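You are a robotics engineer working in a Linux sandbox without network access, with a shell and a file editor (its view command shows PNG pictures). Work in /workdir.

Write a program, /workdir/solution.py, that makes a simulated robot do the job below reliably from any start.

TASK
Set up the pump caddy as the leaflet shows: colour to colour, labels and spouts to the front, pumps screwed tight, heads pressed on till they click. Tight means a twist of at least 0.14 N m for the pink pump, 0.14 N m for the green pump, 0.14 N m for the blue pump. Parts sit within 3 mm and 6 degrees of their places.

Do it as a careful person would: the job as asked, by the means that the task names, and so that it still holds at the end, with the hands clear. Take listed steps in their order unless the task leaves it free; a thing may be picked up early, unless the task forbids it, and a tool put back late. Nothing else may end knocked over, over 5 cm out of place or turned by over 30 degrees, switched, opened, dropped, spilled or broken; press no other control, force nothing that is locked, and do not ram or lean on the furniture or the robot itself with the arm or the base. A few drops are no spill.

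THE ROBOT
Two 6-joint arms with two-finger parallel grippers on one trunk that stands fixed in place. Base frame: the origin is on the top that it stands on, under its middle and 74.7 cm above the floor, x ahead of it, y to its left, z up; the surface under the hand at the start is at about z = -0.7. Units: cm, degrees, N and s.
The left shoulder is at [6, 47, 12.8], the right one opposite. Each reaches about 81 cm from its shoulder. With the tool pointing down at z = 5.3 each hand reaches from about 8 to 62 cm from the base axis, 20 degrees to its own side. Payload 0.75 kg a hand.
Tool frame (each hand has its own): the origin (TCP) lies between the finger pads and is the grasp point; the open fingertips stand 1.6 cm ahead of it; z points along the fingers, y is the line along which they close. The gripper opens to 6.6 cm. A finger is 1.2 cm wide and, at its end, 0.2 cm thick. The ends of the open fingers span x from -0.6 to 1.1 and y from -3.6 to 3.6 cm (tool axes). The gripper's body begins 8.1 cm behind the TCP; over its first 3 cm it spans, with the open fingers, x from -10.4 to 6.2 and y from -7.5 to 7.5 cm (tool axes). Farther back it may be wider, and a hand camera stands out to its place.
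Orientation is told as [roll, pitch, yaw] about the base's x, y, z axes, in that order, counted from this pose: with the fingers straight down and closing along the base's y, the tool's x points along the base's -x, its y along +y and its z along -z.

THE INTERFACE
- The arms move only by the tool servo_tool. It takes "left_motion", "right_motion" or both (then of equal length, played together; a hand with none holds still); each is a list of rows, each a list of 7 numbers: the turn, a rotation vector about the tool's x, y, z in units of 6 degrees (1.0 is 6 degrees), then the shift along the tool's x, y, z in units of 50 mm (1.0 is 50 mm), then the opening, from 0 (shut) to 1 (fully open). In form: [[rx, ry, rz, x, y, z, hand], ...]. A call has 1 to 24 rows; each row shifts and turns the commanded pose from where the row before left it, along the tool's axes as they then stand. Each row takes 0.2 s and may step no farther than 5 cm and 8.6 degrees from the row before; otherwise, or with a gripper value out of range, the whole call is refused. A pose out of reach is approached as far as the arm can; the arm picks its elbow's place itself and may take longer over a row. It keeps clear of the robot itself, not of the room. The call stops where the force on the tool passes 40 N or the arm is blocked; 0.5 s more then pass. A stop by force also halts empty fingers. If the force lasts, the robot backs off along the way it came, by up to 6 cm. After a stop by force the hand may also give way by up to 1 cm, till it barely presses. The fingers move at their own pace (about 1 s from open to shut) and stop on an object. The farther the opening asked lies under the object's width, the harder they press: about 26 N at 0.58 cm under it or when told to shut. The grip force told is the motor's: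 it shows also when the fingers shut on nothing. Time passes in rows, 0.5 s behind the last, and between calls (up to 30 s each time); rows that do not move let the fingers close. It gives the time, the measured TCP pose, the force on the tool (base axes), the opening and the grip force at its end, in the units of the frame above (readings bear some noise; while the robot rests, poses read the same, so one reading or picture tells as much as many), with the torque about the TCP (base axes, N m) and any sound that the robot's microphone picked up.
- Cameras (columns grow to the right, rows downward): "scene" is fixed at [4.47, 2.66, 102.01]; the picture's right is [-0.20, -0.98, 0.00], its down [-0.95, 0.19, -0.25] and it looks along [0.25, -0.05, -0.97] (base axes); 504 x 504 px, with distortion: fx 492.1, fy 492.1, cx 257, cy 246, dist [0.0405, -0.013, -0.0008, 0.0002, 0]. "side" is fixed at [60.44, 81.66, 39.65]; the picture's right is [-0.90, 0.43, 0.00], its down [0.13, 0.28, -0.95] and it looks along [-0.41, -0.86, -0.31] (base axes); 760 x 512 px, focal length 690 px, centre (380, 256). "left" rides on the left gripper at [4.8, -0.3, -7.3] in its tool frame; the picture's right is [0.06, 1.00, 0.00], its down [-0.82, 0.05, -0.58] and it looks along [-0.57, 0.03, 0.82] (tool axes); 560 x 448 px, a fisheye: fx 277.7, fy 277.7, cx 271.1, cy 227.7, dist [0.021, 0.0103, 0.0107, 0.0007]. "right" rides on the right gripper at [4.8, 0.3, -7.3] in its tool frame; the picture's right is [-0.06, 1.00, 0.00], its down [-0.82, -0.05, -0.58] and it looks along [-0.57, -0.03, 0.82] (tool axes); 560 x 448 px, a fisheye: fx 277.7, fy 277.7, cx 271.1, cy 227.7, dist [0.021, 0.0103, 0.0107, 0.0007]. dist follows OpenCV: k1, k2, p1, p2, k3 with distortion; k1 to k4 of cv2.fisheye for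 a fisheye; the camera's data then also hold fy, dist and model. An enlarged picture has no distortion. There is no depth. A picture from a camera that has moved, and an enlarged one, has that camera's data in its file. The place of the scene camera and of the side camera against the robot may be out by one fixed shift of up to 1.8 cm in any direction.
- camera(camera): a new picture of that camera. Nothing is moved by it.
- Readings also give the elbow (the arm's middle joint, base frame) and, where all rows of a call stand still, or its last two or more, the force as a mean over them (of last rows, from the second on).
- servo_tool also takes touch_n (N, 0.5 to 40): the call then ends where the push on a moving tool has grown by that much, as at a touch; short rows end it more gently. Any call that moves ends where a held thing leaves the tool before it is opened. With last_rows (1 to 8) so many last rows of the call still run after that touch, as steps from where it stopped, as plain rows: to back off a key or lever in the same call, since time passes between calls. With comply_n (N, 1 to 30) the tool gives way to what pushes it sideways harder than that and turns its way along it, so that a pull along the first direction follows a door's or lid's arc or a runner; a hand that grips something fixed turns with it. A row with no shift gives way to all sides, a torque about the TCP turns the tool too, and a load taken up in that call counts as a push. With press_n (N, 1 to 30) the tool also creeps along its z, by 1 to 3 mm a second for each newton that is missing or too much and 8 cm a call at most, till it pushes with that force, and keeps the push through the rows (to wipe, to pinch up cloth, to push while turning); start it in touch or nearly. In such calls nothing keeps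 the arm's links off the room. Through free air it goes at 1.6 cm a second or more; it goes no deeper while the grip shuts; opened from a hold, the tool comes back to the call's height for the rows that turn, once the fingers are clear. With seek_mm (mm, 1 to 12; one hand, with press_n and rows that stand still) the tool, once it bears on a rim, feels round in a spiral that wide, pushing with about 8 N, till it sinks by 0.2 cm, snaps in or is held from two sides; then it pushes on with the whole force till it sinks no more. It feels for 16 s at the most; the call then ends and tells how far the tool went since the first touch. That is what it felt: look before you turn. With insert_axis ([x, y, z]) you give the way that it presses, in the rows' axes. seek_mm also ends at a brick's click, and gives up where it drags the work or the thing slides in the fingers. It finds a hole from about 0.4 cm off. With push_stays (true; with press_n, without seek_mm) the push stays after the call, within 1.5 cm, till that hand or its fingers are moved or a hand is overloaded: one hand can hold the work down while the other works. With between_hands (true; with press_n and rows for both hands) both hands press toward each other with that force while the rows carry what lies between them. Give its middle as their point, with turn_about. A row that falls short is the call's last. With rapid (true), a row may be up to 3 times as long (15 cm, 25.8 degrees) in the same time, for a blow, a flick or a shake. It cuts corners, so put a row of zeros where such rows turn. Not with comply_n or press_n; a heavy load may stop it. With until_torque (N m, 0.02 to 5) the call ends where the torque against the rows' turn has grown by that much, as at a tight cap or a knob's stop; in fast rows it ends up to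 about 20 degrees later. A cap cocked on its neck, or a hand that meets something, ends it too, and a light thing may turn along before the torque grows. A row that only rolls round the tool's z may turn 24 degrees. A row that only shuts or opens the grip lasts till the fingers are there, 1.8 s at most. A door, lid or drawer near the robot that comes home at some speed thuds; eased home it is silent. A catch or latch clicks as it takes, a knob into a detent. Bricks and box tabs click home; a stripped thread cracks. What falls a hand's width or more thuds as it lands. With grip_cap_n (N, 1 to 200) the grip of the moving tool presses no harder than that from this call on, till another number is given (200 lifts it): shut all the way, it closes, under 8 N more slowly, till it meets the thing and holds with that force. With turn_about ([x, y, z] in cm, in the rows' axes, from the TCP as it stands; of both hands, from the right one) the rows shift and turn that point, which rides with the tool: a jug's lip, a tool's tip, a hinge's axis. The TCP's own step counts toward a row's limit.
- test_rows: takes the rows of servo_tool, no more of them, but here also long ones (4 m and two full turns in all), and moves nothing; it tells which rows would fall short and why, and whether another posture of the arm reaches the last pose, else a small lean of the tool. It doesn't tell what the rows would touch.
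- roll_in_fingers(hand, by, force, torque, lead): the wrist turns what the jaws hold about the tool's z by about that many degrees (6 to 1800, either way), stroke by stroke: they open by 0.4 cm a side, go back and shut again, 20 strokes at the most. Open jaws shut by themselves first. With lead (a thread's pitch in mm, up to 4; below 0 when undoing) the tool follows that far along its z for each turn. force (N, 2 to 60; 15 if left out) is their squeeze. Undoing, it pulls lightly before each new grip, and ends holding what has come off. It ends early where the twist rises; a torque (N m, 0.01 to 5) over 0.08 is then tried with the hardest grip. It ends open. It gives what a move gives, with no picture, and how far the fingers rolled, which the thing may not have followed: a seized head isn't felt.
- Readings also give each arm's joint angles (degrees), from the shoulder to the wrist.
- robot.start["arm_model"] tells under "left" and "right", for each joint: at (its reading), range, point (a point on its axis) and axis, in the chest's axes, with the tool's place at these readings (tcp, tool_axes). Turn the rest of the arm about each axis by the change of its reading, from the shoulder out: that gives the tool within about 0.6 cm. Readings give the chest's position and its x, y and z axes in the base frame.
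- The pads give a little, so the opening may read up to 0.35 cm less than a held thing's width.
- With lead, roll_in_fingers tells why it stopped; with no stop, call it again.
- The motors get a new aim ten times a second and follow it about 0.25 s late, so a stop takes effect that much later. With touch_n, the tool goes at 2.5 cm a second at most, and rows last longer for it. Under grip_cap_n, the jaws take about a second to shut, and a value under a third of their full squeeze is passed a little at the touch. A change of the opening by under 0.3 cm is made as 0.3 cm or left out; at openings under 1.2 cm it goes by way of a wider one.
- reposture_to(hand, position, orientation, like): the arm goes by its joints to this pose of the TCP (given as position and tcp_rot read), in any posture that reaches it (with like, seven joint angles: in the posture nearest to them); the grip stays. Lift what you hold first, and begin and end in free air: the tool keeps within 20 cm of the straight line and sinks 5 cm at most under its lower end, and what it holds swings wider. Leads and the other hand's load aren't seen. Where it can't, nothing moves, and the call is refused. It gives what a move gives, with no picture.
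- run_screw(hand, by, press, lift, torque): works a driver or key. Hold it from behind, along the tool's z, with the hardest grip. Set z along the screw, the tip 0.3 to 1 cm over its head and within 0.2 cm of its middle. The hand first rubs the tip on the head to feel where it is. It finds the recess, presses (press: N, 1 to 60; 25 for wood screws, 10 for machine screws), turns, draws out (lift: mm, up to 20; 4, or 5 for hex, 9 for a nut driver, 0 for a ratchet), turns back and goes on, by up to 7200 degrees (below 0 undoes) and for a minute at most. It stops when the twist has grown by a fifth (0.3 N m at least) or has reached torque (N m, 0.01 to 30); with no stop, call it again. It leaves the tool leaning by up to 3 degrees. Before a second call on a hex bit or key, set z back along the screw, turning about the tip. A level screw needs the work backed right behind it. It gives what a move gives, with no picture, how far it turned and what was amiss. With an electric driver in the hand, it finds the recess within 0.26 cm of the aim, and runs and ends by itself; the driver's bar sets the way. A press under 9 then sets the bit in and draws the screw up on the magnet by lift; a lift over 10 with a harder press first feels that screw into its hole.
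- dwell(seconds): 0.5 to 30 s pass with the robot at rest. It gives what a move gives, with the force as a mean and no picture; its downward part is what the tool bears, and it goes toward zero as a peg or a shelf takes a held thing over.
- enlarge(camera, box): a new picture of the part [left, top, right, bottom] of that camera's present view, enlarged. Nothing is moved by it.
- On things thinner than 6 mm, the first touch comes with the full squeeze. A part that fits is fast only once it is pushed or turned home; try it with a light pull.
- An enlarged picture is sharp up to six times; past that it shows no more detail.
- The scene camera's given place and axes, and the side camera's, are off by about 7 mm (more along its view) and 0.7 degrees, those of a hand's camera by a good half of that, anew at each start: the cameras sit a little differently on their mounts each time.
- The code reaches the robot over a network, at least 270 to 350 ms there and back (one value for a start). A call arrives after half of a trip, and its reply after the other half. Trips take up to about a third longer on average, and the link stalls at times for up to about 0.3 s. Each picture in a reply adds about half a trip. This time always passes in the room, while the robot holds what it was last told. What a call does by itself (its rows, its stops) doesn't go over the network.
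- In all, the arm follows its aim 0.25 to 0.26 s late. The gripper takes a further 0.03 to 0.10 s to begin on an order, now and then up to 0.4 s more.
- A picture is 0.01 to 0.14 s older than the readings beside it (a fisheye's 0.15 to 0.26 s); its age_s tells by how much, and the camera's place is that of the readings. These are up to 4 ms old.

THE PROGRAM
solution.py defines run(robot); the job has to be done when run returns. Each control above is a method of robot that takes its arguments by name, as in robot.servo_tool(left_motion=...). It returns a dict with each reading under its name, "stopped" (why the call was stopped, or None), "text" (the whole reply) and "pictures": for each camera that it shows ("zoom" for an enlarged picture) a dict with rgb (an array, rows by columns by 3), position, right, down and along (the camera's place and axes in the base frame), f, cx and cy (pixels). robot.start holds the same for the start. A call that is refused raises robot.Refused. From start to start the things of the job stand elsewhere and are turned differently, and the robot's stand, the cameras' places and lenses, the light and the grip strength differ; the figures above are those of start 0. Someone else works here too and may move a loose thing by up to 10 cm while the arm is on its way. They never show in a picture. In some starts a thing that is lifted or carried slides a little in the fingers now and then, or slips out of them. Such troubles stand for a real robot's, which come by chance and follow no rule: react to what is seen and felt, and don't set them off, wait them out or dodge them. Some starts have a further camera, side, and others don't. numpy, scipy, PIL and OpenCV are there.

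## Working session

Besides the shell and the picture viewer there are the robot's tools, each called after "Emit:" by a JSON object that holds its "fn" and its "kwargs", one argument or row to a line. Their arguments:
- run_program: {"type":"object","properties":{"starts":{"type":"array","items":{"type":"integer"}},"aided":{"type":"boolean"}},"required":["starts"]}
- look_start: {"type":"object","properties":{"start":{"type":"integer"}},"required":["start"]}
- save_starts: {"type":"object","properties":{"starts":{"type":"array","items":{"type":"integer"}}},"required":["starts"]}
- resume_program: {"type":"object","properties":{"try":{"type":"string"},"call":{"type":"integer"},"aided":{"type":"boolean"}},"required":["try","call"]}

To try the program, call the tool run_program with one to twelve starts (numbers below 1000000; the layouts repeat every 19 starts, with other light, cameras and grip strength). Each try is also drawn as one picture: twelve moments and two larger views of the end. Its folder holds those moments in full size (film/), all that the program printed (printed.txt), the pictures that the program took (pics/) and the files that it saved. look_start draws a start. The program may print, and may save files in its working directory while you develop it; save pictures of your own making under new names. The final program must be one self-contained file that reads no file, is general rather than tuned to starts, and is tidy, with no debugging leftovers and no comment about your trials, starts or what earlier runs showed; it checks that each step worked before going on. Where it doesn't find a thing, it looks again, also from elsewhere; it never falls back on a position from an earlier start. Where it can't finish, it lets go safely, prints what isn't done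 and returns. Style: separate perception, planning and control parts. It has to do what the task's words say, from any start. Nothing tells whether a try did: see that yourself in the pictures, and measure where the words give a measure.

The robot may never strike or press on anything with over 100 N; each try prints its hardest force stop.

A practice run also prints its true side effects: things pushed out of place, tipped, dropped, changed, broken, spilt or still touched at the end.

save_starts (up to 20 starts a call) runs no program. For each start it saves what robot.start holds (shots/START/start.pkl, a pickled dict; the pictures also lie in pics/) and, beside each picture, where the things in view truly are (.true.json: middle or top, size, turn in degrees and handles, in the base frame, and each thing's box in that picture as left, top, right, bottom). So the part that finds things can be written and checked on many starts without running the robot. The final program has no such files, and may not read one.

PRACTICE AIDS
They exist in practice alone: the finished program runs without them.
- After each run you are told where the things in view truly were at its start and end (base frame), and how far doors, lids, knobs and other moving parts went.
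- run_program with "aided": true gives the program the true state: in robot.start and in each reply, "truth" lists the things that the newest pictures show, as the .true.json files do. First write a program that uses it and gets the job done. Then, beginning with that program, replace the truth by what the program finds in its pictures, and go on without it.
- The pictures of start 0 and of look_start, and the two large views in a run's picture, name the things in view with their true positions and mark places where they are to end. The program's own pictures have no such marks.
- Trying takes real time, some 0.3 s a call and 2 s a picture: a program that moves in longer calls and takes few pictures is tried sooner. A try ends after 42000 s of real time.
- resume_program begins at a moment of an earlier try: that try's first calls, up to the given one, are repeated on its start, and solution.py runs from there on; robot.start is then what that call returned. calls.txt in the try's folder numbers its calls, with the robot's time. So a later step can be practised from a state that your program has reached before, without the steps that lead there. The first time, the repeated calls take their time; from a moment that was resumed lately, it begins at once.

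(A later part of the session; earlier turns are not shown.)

```bash
cd /workdir && cat src/70_task.py
```

```text
# ======================================================================================
# The job: getting about and looking
# ======================================================================================

class Station:
    """The arms and the cameras at the work place."""

    SEARCH_POINTS = ((0, 0), (18, 4), (-18, 4), (0, 14), (0, -13), (-34, 6), (33, 4), (20, -12), (-20, -12))

    def __init__(self, robot):
        self.robot = robot
        self.arms = [Arm(robot, side) for side in SIDES]
        self.scene = SceneCamera(robot)
        self.world, self.eyes = None, {}

    def go(self, arm, goal, margin=2.0):
        """Brings an arm to a posture, with the other arm out of the way."""
        if goal is None:
            raise Trouble(f"the {arm.side} arm cannot reach there")
        for other in self.arms:
            if other is not arm and goal is not PARKED:
                self.park(other)
        arm.travel(plan_route(arm, self.world, goal, margin))
        arm.correction = np.eye(4)

    def park(self, *arms):
        for arm in arms:
            if not is_parked(arm):
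                self.go(arm, PARKED)
                arm.forget_aim()  # a stop of the other arm changes this one's aim too

    def survey(self):
        self.park(*self.arms)
        self.scene.survey()

    def prepare(self):
        for arm in self.arms:
            arm.travel([q for q in (raised(arm, arm.q, 26), PARKED) if q is not None])
        self.world = self.scene.find_caddy() or self.scene.find_caddy()
        if self.world is None:
            raise Trouble("the caddy is not to be seen")
        self.scene.survey()
        for arm in self.arms:
            arm.calibration = Calibration(arm.kinematics, self.world.base, arm.told_mount)
            self.eyes[arm] = HandCamera(self.robot, arm, self.world)
            self.calibrate(arm)
            self.world.base = arm.calibration.base

    def calibrate(self, arm):
        """Looks at the caddy from postures as unlike as may be, to learn how the arm's readings err."""
        eye, used, good = self.eyes[arm], [], 0
        while good < 6 and len(used) < 10:
            first = good == 0
            slopes, distance, margin = ((15, 30), 27, 3.9) if first else ((10, 28, 45, 60), 21, 2.5)
            views = plan_views([arm], self.world, CADDY_SIZE * Z, slopes, distance, margin)
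            if not views:
                break
            view = max(views, key=lambda view: min([np.linalg.norm(view.posture - q) for q in used] + [90]) - 30 * view.cost)
            used.append(view.posture)
            self.go(arm, view.posture, margin - 0.4)
            picture = eye.shoot()
            if first:
                eye.fix_mount()
            if eye.first_fix() if first else eye.fix_hand():
                good += 1
                eye.white = picture.white if eye.white is None else eye.white
        log("calib", arm.calibration.values[:12], arm.calibration.values[12:18], arm.calibration.values[18:])
        if good < 2:
            raise Trouble(f"the {arm.side} hand's camera does not make out the caddy")

    def look(self, arm):
        if arm.held and not arm.grips_load:
            raise Trouble(f"the {arm.held.name} has slipped from the fingers")
        self.eyes[arm].look()
        return self.eyes[arm]

    def look_round(self, target, slopes, distance, count, gain=lambda eye: 1.0):
        """Looks at a point from one place after another. Yields the camera that has looked."""
        taken = []
        while len(taken) < count:
            view = best_view(plan_views(self.arms, self.world, target, slopes, distance), gain, taken)
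            if view is None:
                return
            taken.append(view)
            view.arm.opening = FULL_OPENING
            self.go(view.arm, view.posture)
            yield self.look(view.arm)

    def search(self, part):
        """Looks for a lost part from above, and then with the hand cameras all over the work top."""
        self.survey()
        points = sorted(self.SEARCH_POINTS, key=lambda point: np.linalg.norm(point - part.last_seen[:2]))
        for point, count in [(part.last_seen[:2], 3)] + [(point, 1) for point in points]:
            for eye in self.look_round(np.r_[point, 4], (20, 45), 23, count) if part.pose is None else ():
                eye.search(part)
                if part.pose is not None:
                    break
        if part.pose is None:
            raise Trouble(f"the {part.name} is not to be found")

    def find_label(self, bottle):
        """Looks at the sides of a standing bottle until it is known which one bears the label."""
        for eye in self.look_round(apply(bottle.pose, LABEL_HEIGHT * Z), (40, 52, 64), 20, 5,
                                   lambda point: bottle.shows_to(point, self.world.things(bottle))):
            eye.sight(bottle, bottle.pose)
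            eye.read_label(bottle)
            if bottle.label_known:
                return

    def inspect(self, parts):
        """Looks at parts in the caddy; at those that do not show well or do not seem right, from elsewhere too."""
        doubted, unseen = list(parts), set(parts)

        def shown(part, point):
            return part.shows_to(point, self.world.things(part))

        middle = np.mean([apply(part.pose, part.middle) for part in parts], axis=0)
        for eye in self.look_round(middle, (28, 45), 22, 3, lambda point: sum(shown(part, point) for part in doubted)):
            for part in list(doubted):
                found = eye.locate(part, part.pose, 0.15, 1.5)
                if found is not None:
                    part.note(found)
                    unseen.discard(part)
                    if isinstance(part, Bottle):
                        eye.read_label(part)
                    if part.done and shown(part, eye.picture.pose[:3, 3]) > 0.5:
                        doubted.remove(part)
                log("inspect", part.name, found is not None, part.done, part in doubted, None if found is None else (found[:3, 3], "%.1f" % (yaw_of(found) / DEG)))
            if not doubted:
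                break
        for part in unseen:
            part.lose()


# ======================================================================================
# The job: handling the parts
# ======================================================================================

class Fitter:
    """Takes the parts to their seats and fastens them there."""

    NUDGES = 0.15 * np.array([[0, 0, 0], [0, 0, 0], X, -X, Y, -Y])  # where to aim, try by try, at an opening
    WOUND_BACK, WOUND_ON, WRIST_END = -150.0, 138.0, 164.0  # the wrist's roll in screwing, degrees
    TWIST_RISE = 0.09  # N m
    TWIST_FREE, TWIST_TIGHT, TWIST_FULL = 0.12, 0.2, 0.27  # N m as read, with about 0.05 of the wrist's own friction
    CLICK_FORCES = (14, 18, 22, 26, 30, 35)  # N

    def __init__(self, station):
        self.station, self.arms, self.world = station, station.arms, station.world

    # ---- taking and leaving

    def close_in(self, arm, part, grip, place):
        """Brings the open fingers round a resting part, looking on the way. Gives the part's pose."""
        arm.opening = opening_for(part, grip)
        self.station.go(arm, arm.solve(stand_off(arm, place @ grip.tool, part.approach)))
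        place = self.station.look(arm).sight(part, place)
        arm.move(stand_off(arm, place @ grip.tool, part.approach - 1.5))
        place = self.station.look(arm).sight(part, place)
        if arm.push(backed(place @ grip.tool, 0.9)) > 0.6 or arm.push(place @ grip.tool) > 0.45:
            raise Trouble(f"the fingers met something on their way to the {part.name}")
        arm.settle(place @ grip.tool, shift=0.1, turn=1.0 * DEG, tries=3)
        return place

    def shut(self, arm, part, grip):
        arm.grip = grip
        arm.set_opening(0.0)
        log("gripped", part.name, arm.width, arm.reply[arm.side + "_grip_force"])
        if not arm.grips_load:
            raise Trouble(f"the fingers did not close on the {part.name}")

    def take(self, part, leg):
        arm = leg.arm
        place = self.close_in(arm, part, leg.grip, leg.start)
        self.shut(arm, part, leg.grip)
        arm.held, arm.hold, part.seated = part, inverse(arm.tool) @ place, False
        self.station.look(arm)
        arm.move(shifted(arm.tool, Z * part.lift(place)))

    def let_go(self, arm):
        """Opens the fingers, draws back and looks how the part has come to rest."""
        part = arm.held
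        arm.relax()
        part.pose, arm.held = arm.load, None
        arm.set_opening(opening_for(part, arm.grip))
        arm.move(stand_off(arm, arm.tool, part.approach))
        self.station.look(arm).sight(part, part.pose)

    @staticmethod
    def over(arm, end, height):
        """The tool's pose that holds the load so high over a pose."""
        return shifted(end, Z * height) @ inverse(arm.hold)

    def hover(self, arm, end, height, leading=0.0):
        """Holds the load right over its goal, most exactly at the height `leading` on its axis."""
        target = self.over(arm, end, height)
        arm.move(target)
        reach = np.linalg.norm(arm.held.shape.vertices[:, :2], axis=1).max()
        arm.settle(target, apply(arm.hold, Z * leading), turn=np.array([0.7 * DEG, 0.7 * DEG, 0.04 / reach]))

    def set_down(self, arm, end):
        """Leaves the load in a resting pose."""
        lift = arm.held.lift(end)
        self.station.go(arm, arm.solve(self.over(arm, end, lift + 0.8)))
        self.station.look(arm)
        self.hover(arm, end, lift - 0.8)
        for height in (0.5, 0.0, -0.4, -0.8):
            if arm.push(self.over(arm, end, height)) > 0.25 + max(height, 0):
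                break
        self.let_go(arm)

    # ---- putting in

    def sink(self, arm, end, height):
        """Lowers the load to a height over its goal, pressing if it sticks. Tells whether it got there."""
        target = self.over(arm, end, height)
        arm.push(target)
        for share in (0.4, 1.0):
            if arm.tool[2, 3] - target[2, 3] > 0.15 + 0.15 * share:
                arm.press(target, share * arm.held.seating_force, apply(arm.hold, arm.held.middle))
        log("sunk to", arm.load[:3, 3] - end[:3, 3], "of %.2f" % height)
        return arm.tool[2, 3] - target[2, 3] < 0.33

    def enter(self, arm, end, gate):
        """Brings the load into the opening that it meets at this height. Gives the pose of the seat as found."""
        part = arm.held
        leading = part.shape.vertices[:, 2].min() + part.gates[0] - gate
        for nudge in self.NUDGES:
            goal = shifted(end, nudge)
            arm.move(self.over(arm, goal, gate + 1.0))
            self.station.look(arm)
            self.hover(arm, goal, gate + 0.35, leading)
            if self.sink(arm, goal, max(gate - 0.65, part.proud - 0.05)):
                return goal
            arm.move(shifted(arm.tool, 0.6 * Z))
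        raise Trouble(f"the {part.name} does not go in")

    def insert(self, arm, end):
        """Puts the load in its seat."""
        part = arm.held
        turn, above = inverse(part.seat) @ end, self.over(arm, end, part.lift(end))
        if isinstance(part, Head):  # from right above, it would hide the stem
            above = shifted(above, 4 * above[:3, 1] * np.sign(above[:3, 1] @ (arm.shoulder - above[:3, 3])))
        self.station.go(arm, arm.solve(above))
        eye = self.station.look(arm)
        if isinstance(part.host, Part):
            found = eye.locate(part.host, part.host.pose, 0.1, 1.0)
            if found is not None:
                part.host.pose = shifted(part.host.pose, np.clip((found - part.host.pose)[:3, 3], -0.2, 0.2) * [1, 1, 0])
        end = part.seat @ turn
        for gate in part.gates:
            goal = self.enter(arm, end, gate)
        if not part.proud:
            self.sink(arm, goal, -0.1)
        if isinstance(part, Head) and not arm.grip.lean:  # leaning, the wrist is too soft to press straight
            self.click(arm, goal)
        self.let_go(arm)
        log("inserted", part.name, part.seated, part.fastened, part.pose[:3, 3])

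    # ---- fastening

    def click(self, arm, end):
        """Presses the held head ever harder until it is heard to click."""
        head, home, arm.sounds = arm.held, self.over(arm, end, 0.0), ""
        for force in self.CLICK_FORCES:
            stopped = arm.press(home, force, arm.hold[:3, 3])
            head.fastened = head.caught = bool(re.search("snap|click", arm.sounds))
            if head.fastened or stopped or arm.tool[2, 3] < home[2, 3] - 0.45:
                return

    def press_on(self, head):
        """Grips a head on its stem from above, turns its spout to the front and presses it home."""
        arm, grip = plan_on_seat(self.arms, self.world, head, head.pressing_grips)
        place = self.close_in(arm, head, grip, head.pose)
        self.shut(arm, head, grip)
        arm.held, arm.hold = head, inverse(arm.tool) @ place
        arm.push(self.over(arm, head.seat, head.height_over_seat))
        if not head.fastened:
            self.click(arm, head.seat)
        self.let_go(arm)
        head.fastened = head.caught = head.fastened or head.seated and head.height_over_seat < 0.12

    def stroke(self, arm, snug):
        """Turns the gripped collar on until it is tight or the wrist is at its end. Gives the greatest twist."""
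        if not snug:
            arm.press(arm.tool, 2.5, np.zeros(3))
            stopped = arm.roll(self.WOUND_ON - arm.rolled, 12.0, until_torque=self.TWIST_RISE)
            log("stroke to %.0f twist %.2f" % (arm.rolled, arm.twist), arm.tool[:3, 3], arm.reply[arm.side + "_contact_force"], arm.width)
            if not stopped and arm.twist < self.TWIST_FREE:
                return arm.twist
        start, width, twists = arm.tool[:3, 3], arm.width, [0.0]
        while len(twists) < 12 and max(twists) < self.TWIST_FULL and arm.rolled < self.WRIST_END:
            arm.roll(4.0)
            twists.append(arm.twist)
            log("  slice %.0f twist %.2f" % (arm.rolled, arm.twist), arm.tool[:3, 3] - start, arm.reply[arm.side + "_contact_force"], arm.width)
            slipping = np.linalg.norm(arm.tool[:3, 3] - start) > 0.25 or arm.width < width - 0.06
            if slipping or len(twists) > 4 and max(twists) < self.TWIST_FREE:
                break
        return max(twists)

    def tighten(self, pump):
        """Screws a pump down until it holds the twist in two grips running and its collar is at the shoulder."""
        arm, grip = plan_on_seat(self.arms, self.world, pump, pump.twisting_grips, self.WOUND_BACK)
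        place = self.close_in(arm, pump, grip, pump.pose)
        yaw, held_twist = yaw_of(place), False
        for _ in range(12):
            begin = arm.rolled
            self.shut(arm, pump, grip)
            tight = self.stroke(arm, held_twist) >= self.TWIST_TIGHT
            turned = arm.rolled - begin
            arm.relax()
            arm.set_opening(opening_for(pump, grip))
            arm.roll(-turned)
            arm.reset_aim()
            place = level_pose(*self.station.look(arm).sight(pump, place)[:3, 3], yaw)
            log("STROKE turned %.0f tight %s height %.2f" % (turned, tight, pump.height_over_seat), place[:3, 3], truth_of(pump))
            pump.caught = pump.height_over_seat < pump.proud + 0.2
            pump.fastened = tight and held_twist and turned < 40 and pump.height_over_seat < 0.3
            if pump.fastened or not pump.seated:
                break
            held_twist = tight
            arm.settle(place @ grip.tool, shift=0.08, turn=np.array([0.7, 0.7, 5]) * DEG, tries=4)
        arm.move(stand_off(arm, arm.tool, pump.approach))

    # ---- one part from where it lies to done

    def advance(self, part, setbacks):
        """Does the next thing that the part needs."""
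        if part.pose is None:
            self.station.search(part)
        if isinstance(part, Bottle) and part.upright and not part.label_known:
            self.station.find_label(part)
        if not (part.seated or part.caught):
            leg = GripPlanner(self.arms, self.world, part).plan(setbacks)
            log("LEG", part.name, leg.arm.side, "lean", leg.grip.lean, "at", leg.grip.point, "cost %.2f" % leg.cost, leg.final, leg.end[:3, 3])
            setbacks[leg.arm, leg.grip] += 0.4
            self.take(part, leg)
            (self.insert if leg.final else self.set_down)(leg.arm, leg.end)
        if (part.seated or part.caught) and not part.done:
            (self.tighten if isinstance(part, Pump) else self.press_on)(part)

    def free_hand(self, arm):
        """After a mishap: puts back what the hand still holds, and draws the hand clear."""
        part = arm.held
        if part and arm.grips_load and not part.caught:
            with contextlib.suppress(Trouble):
                if part.over_seat(arm.load):
                    arm.move(shifted(arm.tool, Z * max(0.5, part.lift(arm.load) - (arm.load - part.seat)[2, 3])))
                self.set_down(arm, part.pose)
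        if arm.held:
            if arm.grips_load:
                self.lower_to_rest(arm)
            part.pose, arm.held = arm.load, None
            part.lose()
        if not is_parked(arm):
            arm.set_opening(min(arm.width + 1.0, FULL_OPENING))
            for target in (backed(arm.tool, 4), backed(arm.tool, 2), shifted(arm.tool, 2 * Z)):
                with contextlib.suppress(Trouble):
                    arm.move(target)
                    break

    @staticmethod
    def lower_to_rest(arm):
        """Lowers the load onto whatever is under it."""
        with contextlib.suppress(Trouble):
            while apply(arm.load, arm.held.shape.vertices)[:, 2].min() > -BOARD_THICKNESS:
                if arm.push(shifted(arm.tool, -Z)) > 0.7:
                    break
            arm.relax()

    def install(self, part, attempts=10):
        setbacks = collections.Counter()
        for _ in range(attempts):
            if part.done:
                return
            try:
                self.advance(part, setbacks)
            except Trouble as trouble:
                print(f"{part.name}: {trouble}")
                log("TROUBLE", part.name, trouble)
                for arm in self.arms:
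                    self.free_hand(arm)
                self.station.survey()


def assemble(station):
    """Takes the leaflet's steps in their order, and goes on only when a step has worked."""
    fitter, world = Fitter(station), station.world
    for parts in world.steps:
        for _ in range(3):
            for part in far_seats_first(parts):
                fitter.install(part)
            if not all(part.done for part in parts):
                return
            station.inspect(parts)
            if all(part.done for part in parts):
                break
        else:
            return


def run(robot):
    station = Station(robot)
    try:
        station.prepare()
        assemble(station)
        station.park(*station.arms)
    except Trouble as trouble:
        print(f"Stopped: {trouble}.")
    left = [part.name for part in station.world.parts if not part.done] if station.world else ["everything"]
    print("Not done: " + ", ".join(left) + "." if left else "The pump caddy is set up.")
```

```bash
cd /workdir && cat src/00_head.py src/10_geometry.py src/20_models.py
```

```text
"""Sets up the pump caddy: drip trough, bottles, pumps and pump heads, in the leaflet's order.

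Parts of the program:
  geometry    poses and the arms' kinematics
  models      the shapes of the parts and of the fingers
  perception  pictures, fitting of models to edges, finding the parts, calibration of the arms
  planning    choice of grips, arms and free places
  control     moving an arm precisely in spite of its friction
  task        the steps of the job, each with its check

Lengths are in cm; joint angles are in degrees, other angles in radians unless a name says otherwise.
"""
import collections
import contextlib
import functools
import itertools
import math
import re

import cv2
import numpy as np
from scipy.linalg import block_diag
from scipy.spatial import ConvexHull
from scipy.spatial.distance import cdist
from scipy.spatial.transform import Rotation

COLOURS = ("pink", "green", "blue")
SIDES = ("left", "right")
DEG = math.pi / 180


class Trouble(Exception):
    """A step did not go as planned."""


# ======================================================================================
# Geometry
# ======================================================================================

X, Y, Z = np.eye(3)
FINGERS_DOWN = np.diag([-1.0, 1.0, -1.0])


def unit(v):
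    v = np.asarray(v, float)
    return v / np.maximum(np.linalg.norm(v, axis=-1, keepdims=True), 1e-12)


def rot(vector):
    return cv2.Rodrigues(np.asarray(vector, float).reshape(3, 1))[0]


def rot_vector(matrix):
    return Rotation.from_matrix(matrix).as_rotvec()


def rot_between(start, end):
    """The least turn that takes one direction to another."""
    axis, cosine = np.cross(unit(start), unit(end)), unit(start) @ unit(end)
    return rot((unit(axis) if np.linalg.norm(axis) > 1e-9 else Y) * math.atan2(np.linalg.norm(axis), cosine))


def pose(rotation=None, position=None):
    T = np.eye(4)
    if rotation is not None:
        T[:3, :3] = rotation
    if position is not None:
        T[:3, 3] = position
    return T


def rigid(T):
    """The nearest true pose to one that has gathered rounding errors."""
    return pose(Rotation.from_matrix(T[:3, :3]).as_matrix(), T[:3, 3])


def level_pose(x, y, z, yaw=0.0):
    return pose(rot(Z * yaw), [x, y, z])


def inverse(T):
    return pose(T[:3, :3].T, -T[:3, :3].T @ T[:3, 3])


def apply(T, points):
    return np.asarray(points, float) @ T[:3, :3].T + T[:3, 3]


def shifted(T, shift):
    return pose(T[:3, :3], T[:3, 3] + shift)


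def nudged(T, twist):
    """T shifted by twist[:3] and turned about its own origin by twist[3:], both in the outer axes."""
    return pose(rot(twist[3:]) @ T[:3, :3], T[:3, 3] + twist[:3])


def twist_between(start, end):
    return np.r_[end[:3, 3] - start[:3, 3], rot_vector(end[:3, :3] @ start[:3, :3].T)]


def blend(start, end, share):
    return nudged(start, share * twist_between(start, end))


def wrap(angle, period=2 * math.pi):
    return (angle + period / 2) % period - period / 2


def heading(vector):
    return math.atan2(vector[1], vector[0])


def yaw_of(T):
    return heading(T[:3, 0])


def tilt_of(T):
    return math.acos(np.clip(T[2, 2], -1, 1))


def cross_matrix(v):
    return np.array([[0, -v[2], v[1]], [v[2], 0, -v[0]], [-v[1], v[0], 0.0]])


def spread(shift, turn):
    """Covariance of a pose from standard deviations: cm and degrees, each one value or three."""
    return np.diag(np.r_[np.broadcast_to(shift, 3), np.broadcast_to(turn, 3) * DEG] ** 2)


def carrying(origin, point):
    """The matrix that turns a twist about the origin into the same twist about the point."""
    return np.block([[np.eye(3), -cross_matrix(point - origin)], [np.zeros((3, 3)), np.eye(3)]])


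def carried(covariance, origin, point, axes=np.eye(3)):
    """The covariance of a pose at the origin, given in those axes, as it shows at a point that rides with it."""
    M = carrying(origin, point) @ np.kron(np.eye(2), axes)
    return M @ covariance @ M.T


class Kinematics:
    """The six joints of one arm as its motors read them: waist, shoulder, elbow and a ball wrist."""

    JOINTS = [0, 1, 3, 4, 5, 6]

    def __init__(self, start, side):
        model = start["arm_model"][side]
        chest = rigid(pose(np.transpose(start["chest axes"]), start["chest position"]))
        self.limits = np.array(model["range"])[self.JOINTS]
        self.points = apply(chest, np.array(model["point"])[self.JOINTS])
        self.axes = unit(np.array(model["axis"])[self.JOINTS] @ chest[:3, :3].T)
        self.tool = chest @ rigid(pose(np.transpose(model["tool_axes"]), model["tcp"]))
        self.tool, self.points, self.axes = self.chain(-np.array(model["at"])[self.JOINTS])  # all joints at zero
        self.shoulder, elbow, wrist = self.points[[1, 2, 4]]
        self.upper, self.fore = elbow - self.shoulder, wrist - elbow
        self.wrist_in_tool = apply(inverse(self.tool), wrist)
        self.roll = np.eye(6)[5] * np.sign(self.axes[5] @ self.tool[:3, 2])  # the joints' turn that rolls the tool by a degree

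    def chain(self, q):
        """The tool's pose, and a point on each joint's axis and that axis."""
        R, t = np.eye(3), np.zeros(3)
        points, axes = np.empty((6, 3)), np.empty((6, 3))
        for i in range(6):
            points[i], axes[i] = R @ self.points[i] + t, R @ self.axes[i]
            turn = rot(axes[i] * (q[i] * DEG))
            R, t = turn @ R, turn @ (t - points[i]) + points[i]
        return pose(R, t) @ self.tool, points, axes

    def forward(self, q):
        return self.chain(q)[0]

    def jacobian(self, q):
        """The tool's pose and its twist for each degree of each joint."""
        T, points, axes = self.chain(q)
        return T, np.vstack([np.cross(axes, T[:3, 3] - points).T, axes.T]) * DEG

    def torques(self, q, load):
        """About what each joint bears (N m) of the arm's weight and of a load (kg) in the fingers."""
        T, points, axes = self.chain(q)
        weights = ((0.8, points[1:3].mean(0), 2), (0.9, points[[2, 4]].mean(0), 3),
                   (1.0, apply(T, -12 * Z), 6), (load, T[:3, 3], 6))
        return sum(-0.098 * mass * np.cross(axes, middle - points)[:, 2] * (np.arange(6) < bearers)
                   for mass, middle, bearers in weights)

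    def solve(self, target):
        """Joint angles for the target, with the elbow up and the wrist bent down; None if it is too far."""
        x, y, z = apply(target, self.wrist_in_tool) - self.shoulder
        upper, fore = np.linalg.norm(self.upper), np.linalg.norm(self.fore)
        cosine = (x * x + y * y + z * z - upper ** 2 - fore ** 2) / (2 * upper * fore)
        if abs(cosine) > 1:
            return None
        bend, lean = math.acos(cosine), math.atan2(self.upper[0], self.upper[2])
        waist = math.atan2(y, x)
        shoulder = math.atan2(math.hypot(x, y), z) - math.atan2(fore * math.sin(bend), upper + fore * cosine) - lean
        R = rot(-Y * (shoulder + bend + lean)) @ rot(-Z * waist) @ target[:3, :3] @ self.tool[:3, :3].T
        angles = np.array([waist, shoulder, bend + lean, math.atan2(R[1, 2], R[0, 2]),
                           math.acos(np.clip(R[2, 2], -1, 1)), math.atan2(R[2, 1], -R[2, 0])])
        return angles / DEG * np.sign(self.axes[range(6), [2, 1, 1, 2, 1, 2]])

    def refine(self, q, target):
        """The joint angles close to q that give the target exactly."""
        T, J = self.jacobian(q)
        weight = np.r_[[1 / 0.015] * 3, [1 / (0.05 * DEG)] * 3]
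        J, miss = J * weight[:, None], twist_between(T, target) * weight
        return q + np.linalg.solve(J.T @ J + np.eye(6) / 0.035 ** 2, J.T @ miss)


# ======================================================================================
# Models
# ======================================================================================
# The caddy's frame is the world of this program: its origin lies under the caddy's middle on
# the work board, x runs along the row of pockets to the right, y to the back and z up.
# Each part has its origin on its own axis, z up, and its front (label, spout) towards -y.

CADDY_SIZE = np.array([22.44, 12.44, 3.6])
POCKET_PITCH, POCKET_Y, POCKET_WIDTH, POCKET_FLOOR = 7.2, 2.65, 5.04, 0.8
STRIP_Y, STRIP_SIZE = -0.66, (4.4, 0.845)
SLOT_Y, SLOT_SIZE, SLOT_FLOOR = -3.43, (16.23, 4.02), 2.6
TROUGH_SIZE, TROUGH_WALL = np.array([16.0, 3.8, 2.0]), 0.15
BOTTLE_WIDTH, BOTTLE_SHOULDER, BOTTLE_HEIGHT = 4.84, 9.08, 10.5
LABEL_HEIGHT, LABEL_SIZE = 5.75, (3.66, 4.28)
COLLAR_RADIUS, COLLAR_HEIGHT, STEM_TOP, TUBE_LENGTH = 1.585, 1.8, 3.39, 7.8
HEAD_RADIUS, HEAD_HEIGHT, SPOUT_REACH = 1.25, 2.3, 4.22
COLLAR_SEAT, HEAD_SEAT = 9.25, 2.3  # heights of a collar on its bottle and of a head on its collar
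RACK_LENGTH, RACK_HEIGHT = 20.5, 8.45
BOARD_FRONT, BOARD_THICKNESS, LEAFLET_FOOT = -11.0, 0.9, 23.2
FULL_OPENING, FINGERTIP = 6.6, 1.6

_AROUND = np.arange(16) * math.pi / 8
SUPPORT_DIRECTIONS = np.vstack(
    [np.c_[np.cos(_AROUND) * math.cos(e), np.sin(_AROUND) * math.cos(e), np.full(16, math.sin(e))]
     for e in (-math.pi / 4, 0, math.pi / 4)] + [Z, -Z])


class Solid:
    """A convex piece of a shape. `edge` tells how its outline looks; None if it only hides things."""

    way = 1

    def __init__(self, vertices, edge=None, weight=1.0):
        self.vertices, self.edge, self.weight = np.asarray(vertices, float), edge, weight
        self.middle = self.vertices.mean(0)
        self.radius = np.linalg.norm(self.vertices - self.middle, axis=1).max()
        few = len(self.vertices) <= 24
        self.normals = np.unique(ConvexHull(self.vertices).equations[:, :3].round(6), axis=0) if few \
            else SUPPORT_DIRECTIONS
        self.offsets = (self.vertices @ self.normals.T).max(0)

    def crossing(self, eye, rays, margin):
        """Where lines from the eye enter and leave the solid grown by margin, in lengths of their rays."""
        rate = rays @ self.normals.T
        with np.errstate(divide="ignore", invalid="ignore"):
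            t = (self.offsets + margin - self.normals @ eye) / np.where(rate == 0, 1e-12, rate)
        return np.where(rate < 0, t, -np.inf).max(1), np.where(rate >= 0, t, np.inf).min(1)

    def distance(self, points):
        """How far points lie outside the solid at the least; negative inside."""
        return (points @ self.normals.T - self.offsets).max(-1)

    def skin(self, spacing):
        """Points all over the surface, about `spacing` apart."""
        points = [self.vertices]
        for a, b, c in self.vertices[ConvexHull(self.vertices).simplices]:
            n = math.ceil(2 * max(np.linalg.norm(b - a), np.linalg.norm(c - a), np.linalg.norm(c - b)) / spacing)
            i, j = np.nonzero(np.add.outer(np.arange(n + 1), np.arange(n + 1)) <= n)
            points.append(a + np.outer(i / n, b - a) + np.outer(j / n, c - a))
        points = np.vstack(points)
        return points[np.unique(np.round(points / spacing), axis=0, return_index=True)[1]]

    def outline(self, eye):
        """The closed line on the solid that the eye sees as its outline."""
        along = unit(self.middle - eye)
        right = unit(np.cross(along, X if abs(along[0]) < 0.9 else Y))
        rays = self.vertices - eye
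        flat = np.c_[rays @ right, rays @ np.cross(along, right)] / np.maximum(rays @ along, 1e-3)[:, None]
        return self.vertices[cv2.convexHull(flat.astype(np.float32), returnPoints=False)[:, 0]]


class Mark:
    """A closed flat line on a shape's surface that shows as an edge. With `way` -1 the look is that of its outside."""

    def __init__(self, points, normal, edge, weight=1.0, way=1):
        self.points, self.normal = np.asarray(points, float), np.asarray(normal, float)
        self.edge, self.weight, self.way = edge, weight, way
        self.middle = self.points.mean(0)


class Shape:
    def __init__(self, solids, marks=()):
        self.solids, self.marks = list(solids), list(marks)
        self.vertices = np.vstack([s.vertices for s in self.solids])

    def skin(self):
        return np.vstack([s.skin(0.9) for s in self.solids])


def ring(radius, z, count=40):
    a = np.arange(count) * 2 * math.pi / count
    return np.c_[radius * np.cos(a), radius * np.sin(a), np.full(count, z)]


def lathe(*profile):
    return np.vstack([ring(radius, z) for radius, z in profile])


def oblong(x, y, z, width, depth, radius=0.0):
    a = np.linspace(0, math.pi / 2, 6 if radius else 1)
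    return np.vstack([
        np.c_[x + sx * (width / 2 - radius) + radius * np.cos(a + k * math.pi / 2),
              y + sy * (depth / 2 - radius) + radius * np.sin(a + k * math.pi / 2), np.full(len(a), z)]
        for k, (sx, sy) in enumerate(((1, 1), (-1, 1), (-1, -1), (1, -1)))])


def block(low, high, corner=0.0, top=0.0, foot=0.0):
    """A box with rounded upright corners and rounded top and foot edges."""
    (x, y), (width, depth) = (np.add(low, high) / 2)[:2], np.subtract(high, low)[:2]
    layers = []
    for z, radius, way in ((low[2], foot, 1), (high[2], top, -1)):
        for a in np.linspace(0, math.pi / 2, 5 if radius else 1):
            inset = radius * (1 - math.cos(a))
            layers.append(oblong(x, y, z + way * radius * (1 - math.sin(a)), width - 2 * inset, depth - 2 * inset,
                                 max(corner - inset, 0.01) if corner else 0.0))
    return np.vstack(layers)


def upright_oblong(x, y, z, width, height):
    return np.array([[x + sx * width / 2, y, z + sz * height / 2] for sx, sz in ((1, 1), (-1, 1), (-1, -1), (1, -1))])


def caddy_shape(order):
    """The caddy with its pockets' colours in this order from left to right."""
    half, top = CADDY_SIZE / 2, CADDY_SIZE[2]
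    marks = [Mark(oblong(0, SLOT_Y, top, *SLOT_SIZE, 0.44), Z, "dark")]
    for colour, x in zip(order, (-POCKET_PITCH, 0, POCKET_PITCH)):
        marks += [Mark(oblong(x, STRIP_Y, top + 0.03, *STRIP_SIZE), Z, colour),
                  Mark(oblong(x, POCKET_Y, top, POCKET_WIDTH, POCKET_WIDTH, 0.44), Z, "dark")]
    body = block([-half[0], 0.04 - half[1], 0], [half[0], 0.04 + half[1], top], 0.45, 0.31, 0.2)
    return Shape([Solid(body, "light", 0.3)], marks)


@functools.lru_cache(maxsize=None)
def bottle_shape(colour, labelled=False):
    half = BOTTLE_WIDTH / 2
    label = Mark(upright_oblong(0, -half - 0.02, LABEL_HEIGHT, *LABEL_SIZE), -Y, colour, way=-1)
    return Shape([Solid(block([-half, -half, 0], [half, half, BOTTLE_SHOULDER], 0.6, 0.55, 0.5), colour),
                  Solid(lathe((1.16, BOTTLE_SHOULDER), (1.16, 10.2), (1.1, BOTTLE_HEIGHT)), colour)],
                 [Mark(ring(0.875, BOTTLE_HEIGHT), Z, "dark")] + ([label] if labelled else []))


def pump_shape(colour):
    """The origin lies on the collar's lower rim."""
    collar = lathe((COLLAR_RADIUS, 0), (COLLAR_RADIUS, COLLAR_HEIGHT - 0.2), (COLLAR_RADIUS - 0.2, COLLAR_HEIGHT))
    return Shape([Solid(collar, colour),
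                  Solid(lathe((0.4, COLLAR_HEIGHT), (0.4, STEM_TOP - 0.1), (0.3, STEM_TOP)), "any"),
                  Solid(lathe((0.25, 0), (0.25, -TUBE_LENGTH)), "any"),
                  Solid(lathe((0.6, 0), (0.6, -1.6), (0.25, -2.2)))])


def head_shape(colour):
    disc = lathe((0.94, 1.04), (HEAD_RADIUS, 1.6), (HEAD_RADIUS, 2.07), (1.05, HEAD_HEIGHT))
    return Shape([Solid(disc, colour), Solid(lathe((0.94, 0), (0.94, 1.04)), colour),
                  Solid(block([-0.42, -SPOUT_REACH, 1.33], [0.42, 0, 2.15], 0.27, 0.27, 0.27), colour)])


def trough_shape():
    half = TROUGH_SIZE / 2
    return Shape([Solid(block([-half[0], -half[1], 0], [half[0], half[1], TROUGH_SIZE[2]], 0.35))],
                 [Mark(oblong(0, 0, TROUGH_SIZE[2], *TROUGH_SIZE[:2] - 2 * TROUGH_WALL, 0.3), Z, "dark")])


def box_corners(xs, ys, zs):
    return np.array(list(itertools.product(xs, ys, zs)), float)


def box_shape(*boxes):
    return Shape([Solid(box_corners(*box)) for box in boxes])


def leaflet_shape():
    return Shape([Solid([[x, y, z] for x in (-27, 15) for y, z in ((LEAFLET_FOOT, 0), (42.5, 0), (42.5, 26.5))])])


def rack_shape():
    """The pumps' rack: a bench along its frame's y."""
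    across, end = (-2.05, 2.05), RACK_LENGTH / 2
    return box_shape((across, (-end, end), (RACK_HEIGHT - 0.85, RACK_HEIGHT)),
                     *[(across, (way * end, way * (end - 0.87)), (0, RACK_HEIGHT)) for way in (-1, 1)])


WORK_TOP = box_shape(((-90, 90), (-60, 60), (-9, -BOARD_THICKNESS)), ((-90, 30), (BOARD_FRONT, 43), (-9, 0)))
NEXT_STATION = box_shape(((-85, -37), (14.5, 45), (0, 8.5)), ((-85, -54), (8, 45), (0, 12)), ((-85, -34), (26, 45), (0, 27)))
ROBOT_STANDS = box_shape(((-6.5, 6.5), (-6.5, 6.5), (-2, 6)), ((-4, 4), (-4, 4), (0, 90)),
                         *[box for y in (-47, 47) for box in (((-20, 20), (y - 13, y + 13), (-2, 2)),
                                                              ((-12, 13), (y - 7, y + 7), (0, 16)))])

# The hand's body in the tool's frame: the fingers' rail, the two cameras and the wrist.
HAND_BODY = box_shape(((-3, 3), (-7.5, 7.5), (-11.1, -7.5)), ((-10.4, -3), (-2.6, 2.6), (-15, -8.6)),
                      ((3, 6.2), (-1.5, 1.5), (-10, -7.0)), ((-3, 3), (-3.5, 3.5), (-22, -11.1)))

# One finger in the tool's frame, with its pad at y = 0: a wedge on a wider knuckle.
FINGER_WEDGE = np.vstack([box_corners((-0.154, 0.752), (0.012, 0.256), (FINGERTIP,)),
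                          box_corners((-1.689, 1.666), (0.411, 2.271), (-3.0,))])
FINGER_KNUCKLE = np.vstack([box_corners((-1.75, 1.65), (0.42, 2.3), (-3.0,)),
                            box_corners((-2.5, 2.4), (0.6, 3.6), (-4.8, -7.5))])


@functools.lru_cache(maxsize=None)
def fingers_shape(opening):
    """Both fingers in the tool's frame."""
    return Shape([Solid((piece + [0, opening / 2, 0]) * [1, way, 1], edge)
                  for piece, edge in ((FINGER_WEDGE, "dark"), (FINGER_KNUCKLE, None)) for way in (1, -1)])


class Thing:
    """A shape at a pose. `spread` is the covariance of that pose; None if the pose is taken as known."""

    def __init__(self, name, shape, place, spread=None, seen=True):
        self.name, self.shape, self.pose, self.spread = name, shape, place, spread
        self.seen = seen  # False: it hides other things, but its own edges are not used

    def at(self, place=None, spread=None, seen=True):
        return Thing(self.name, self.shape, self.pose if place is None else place, spread, seen)
```

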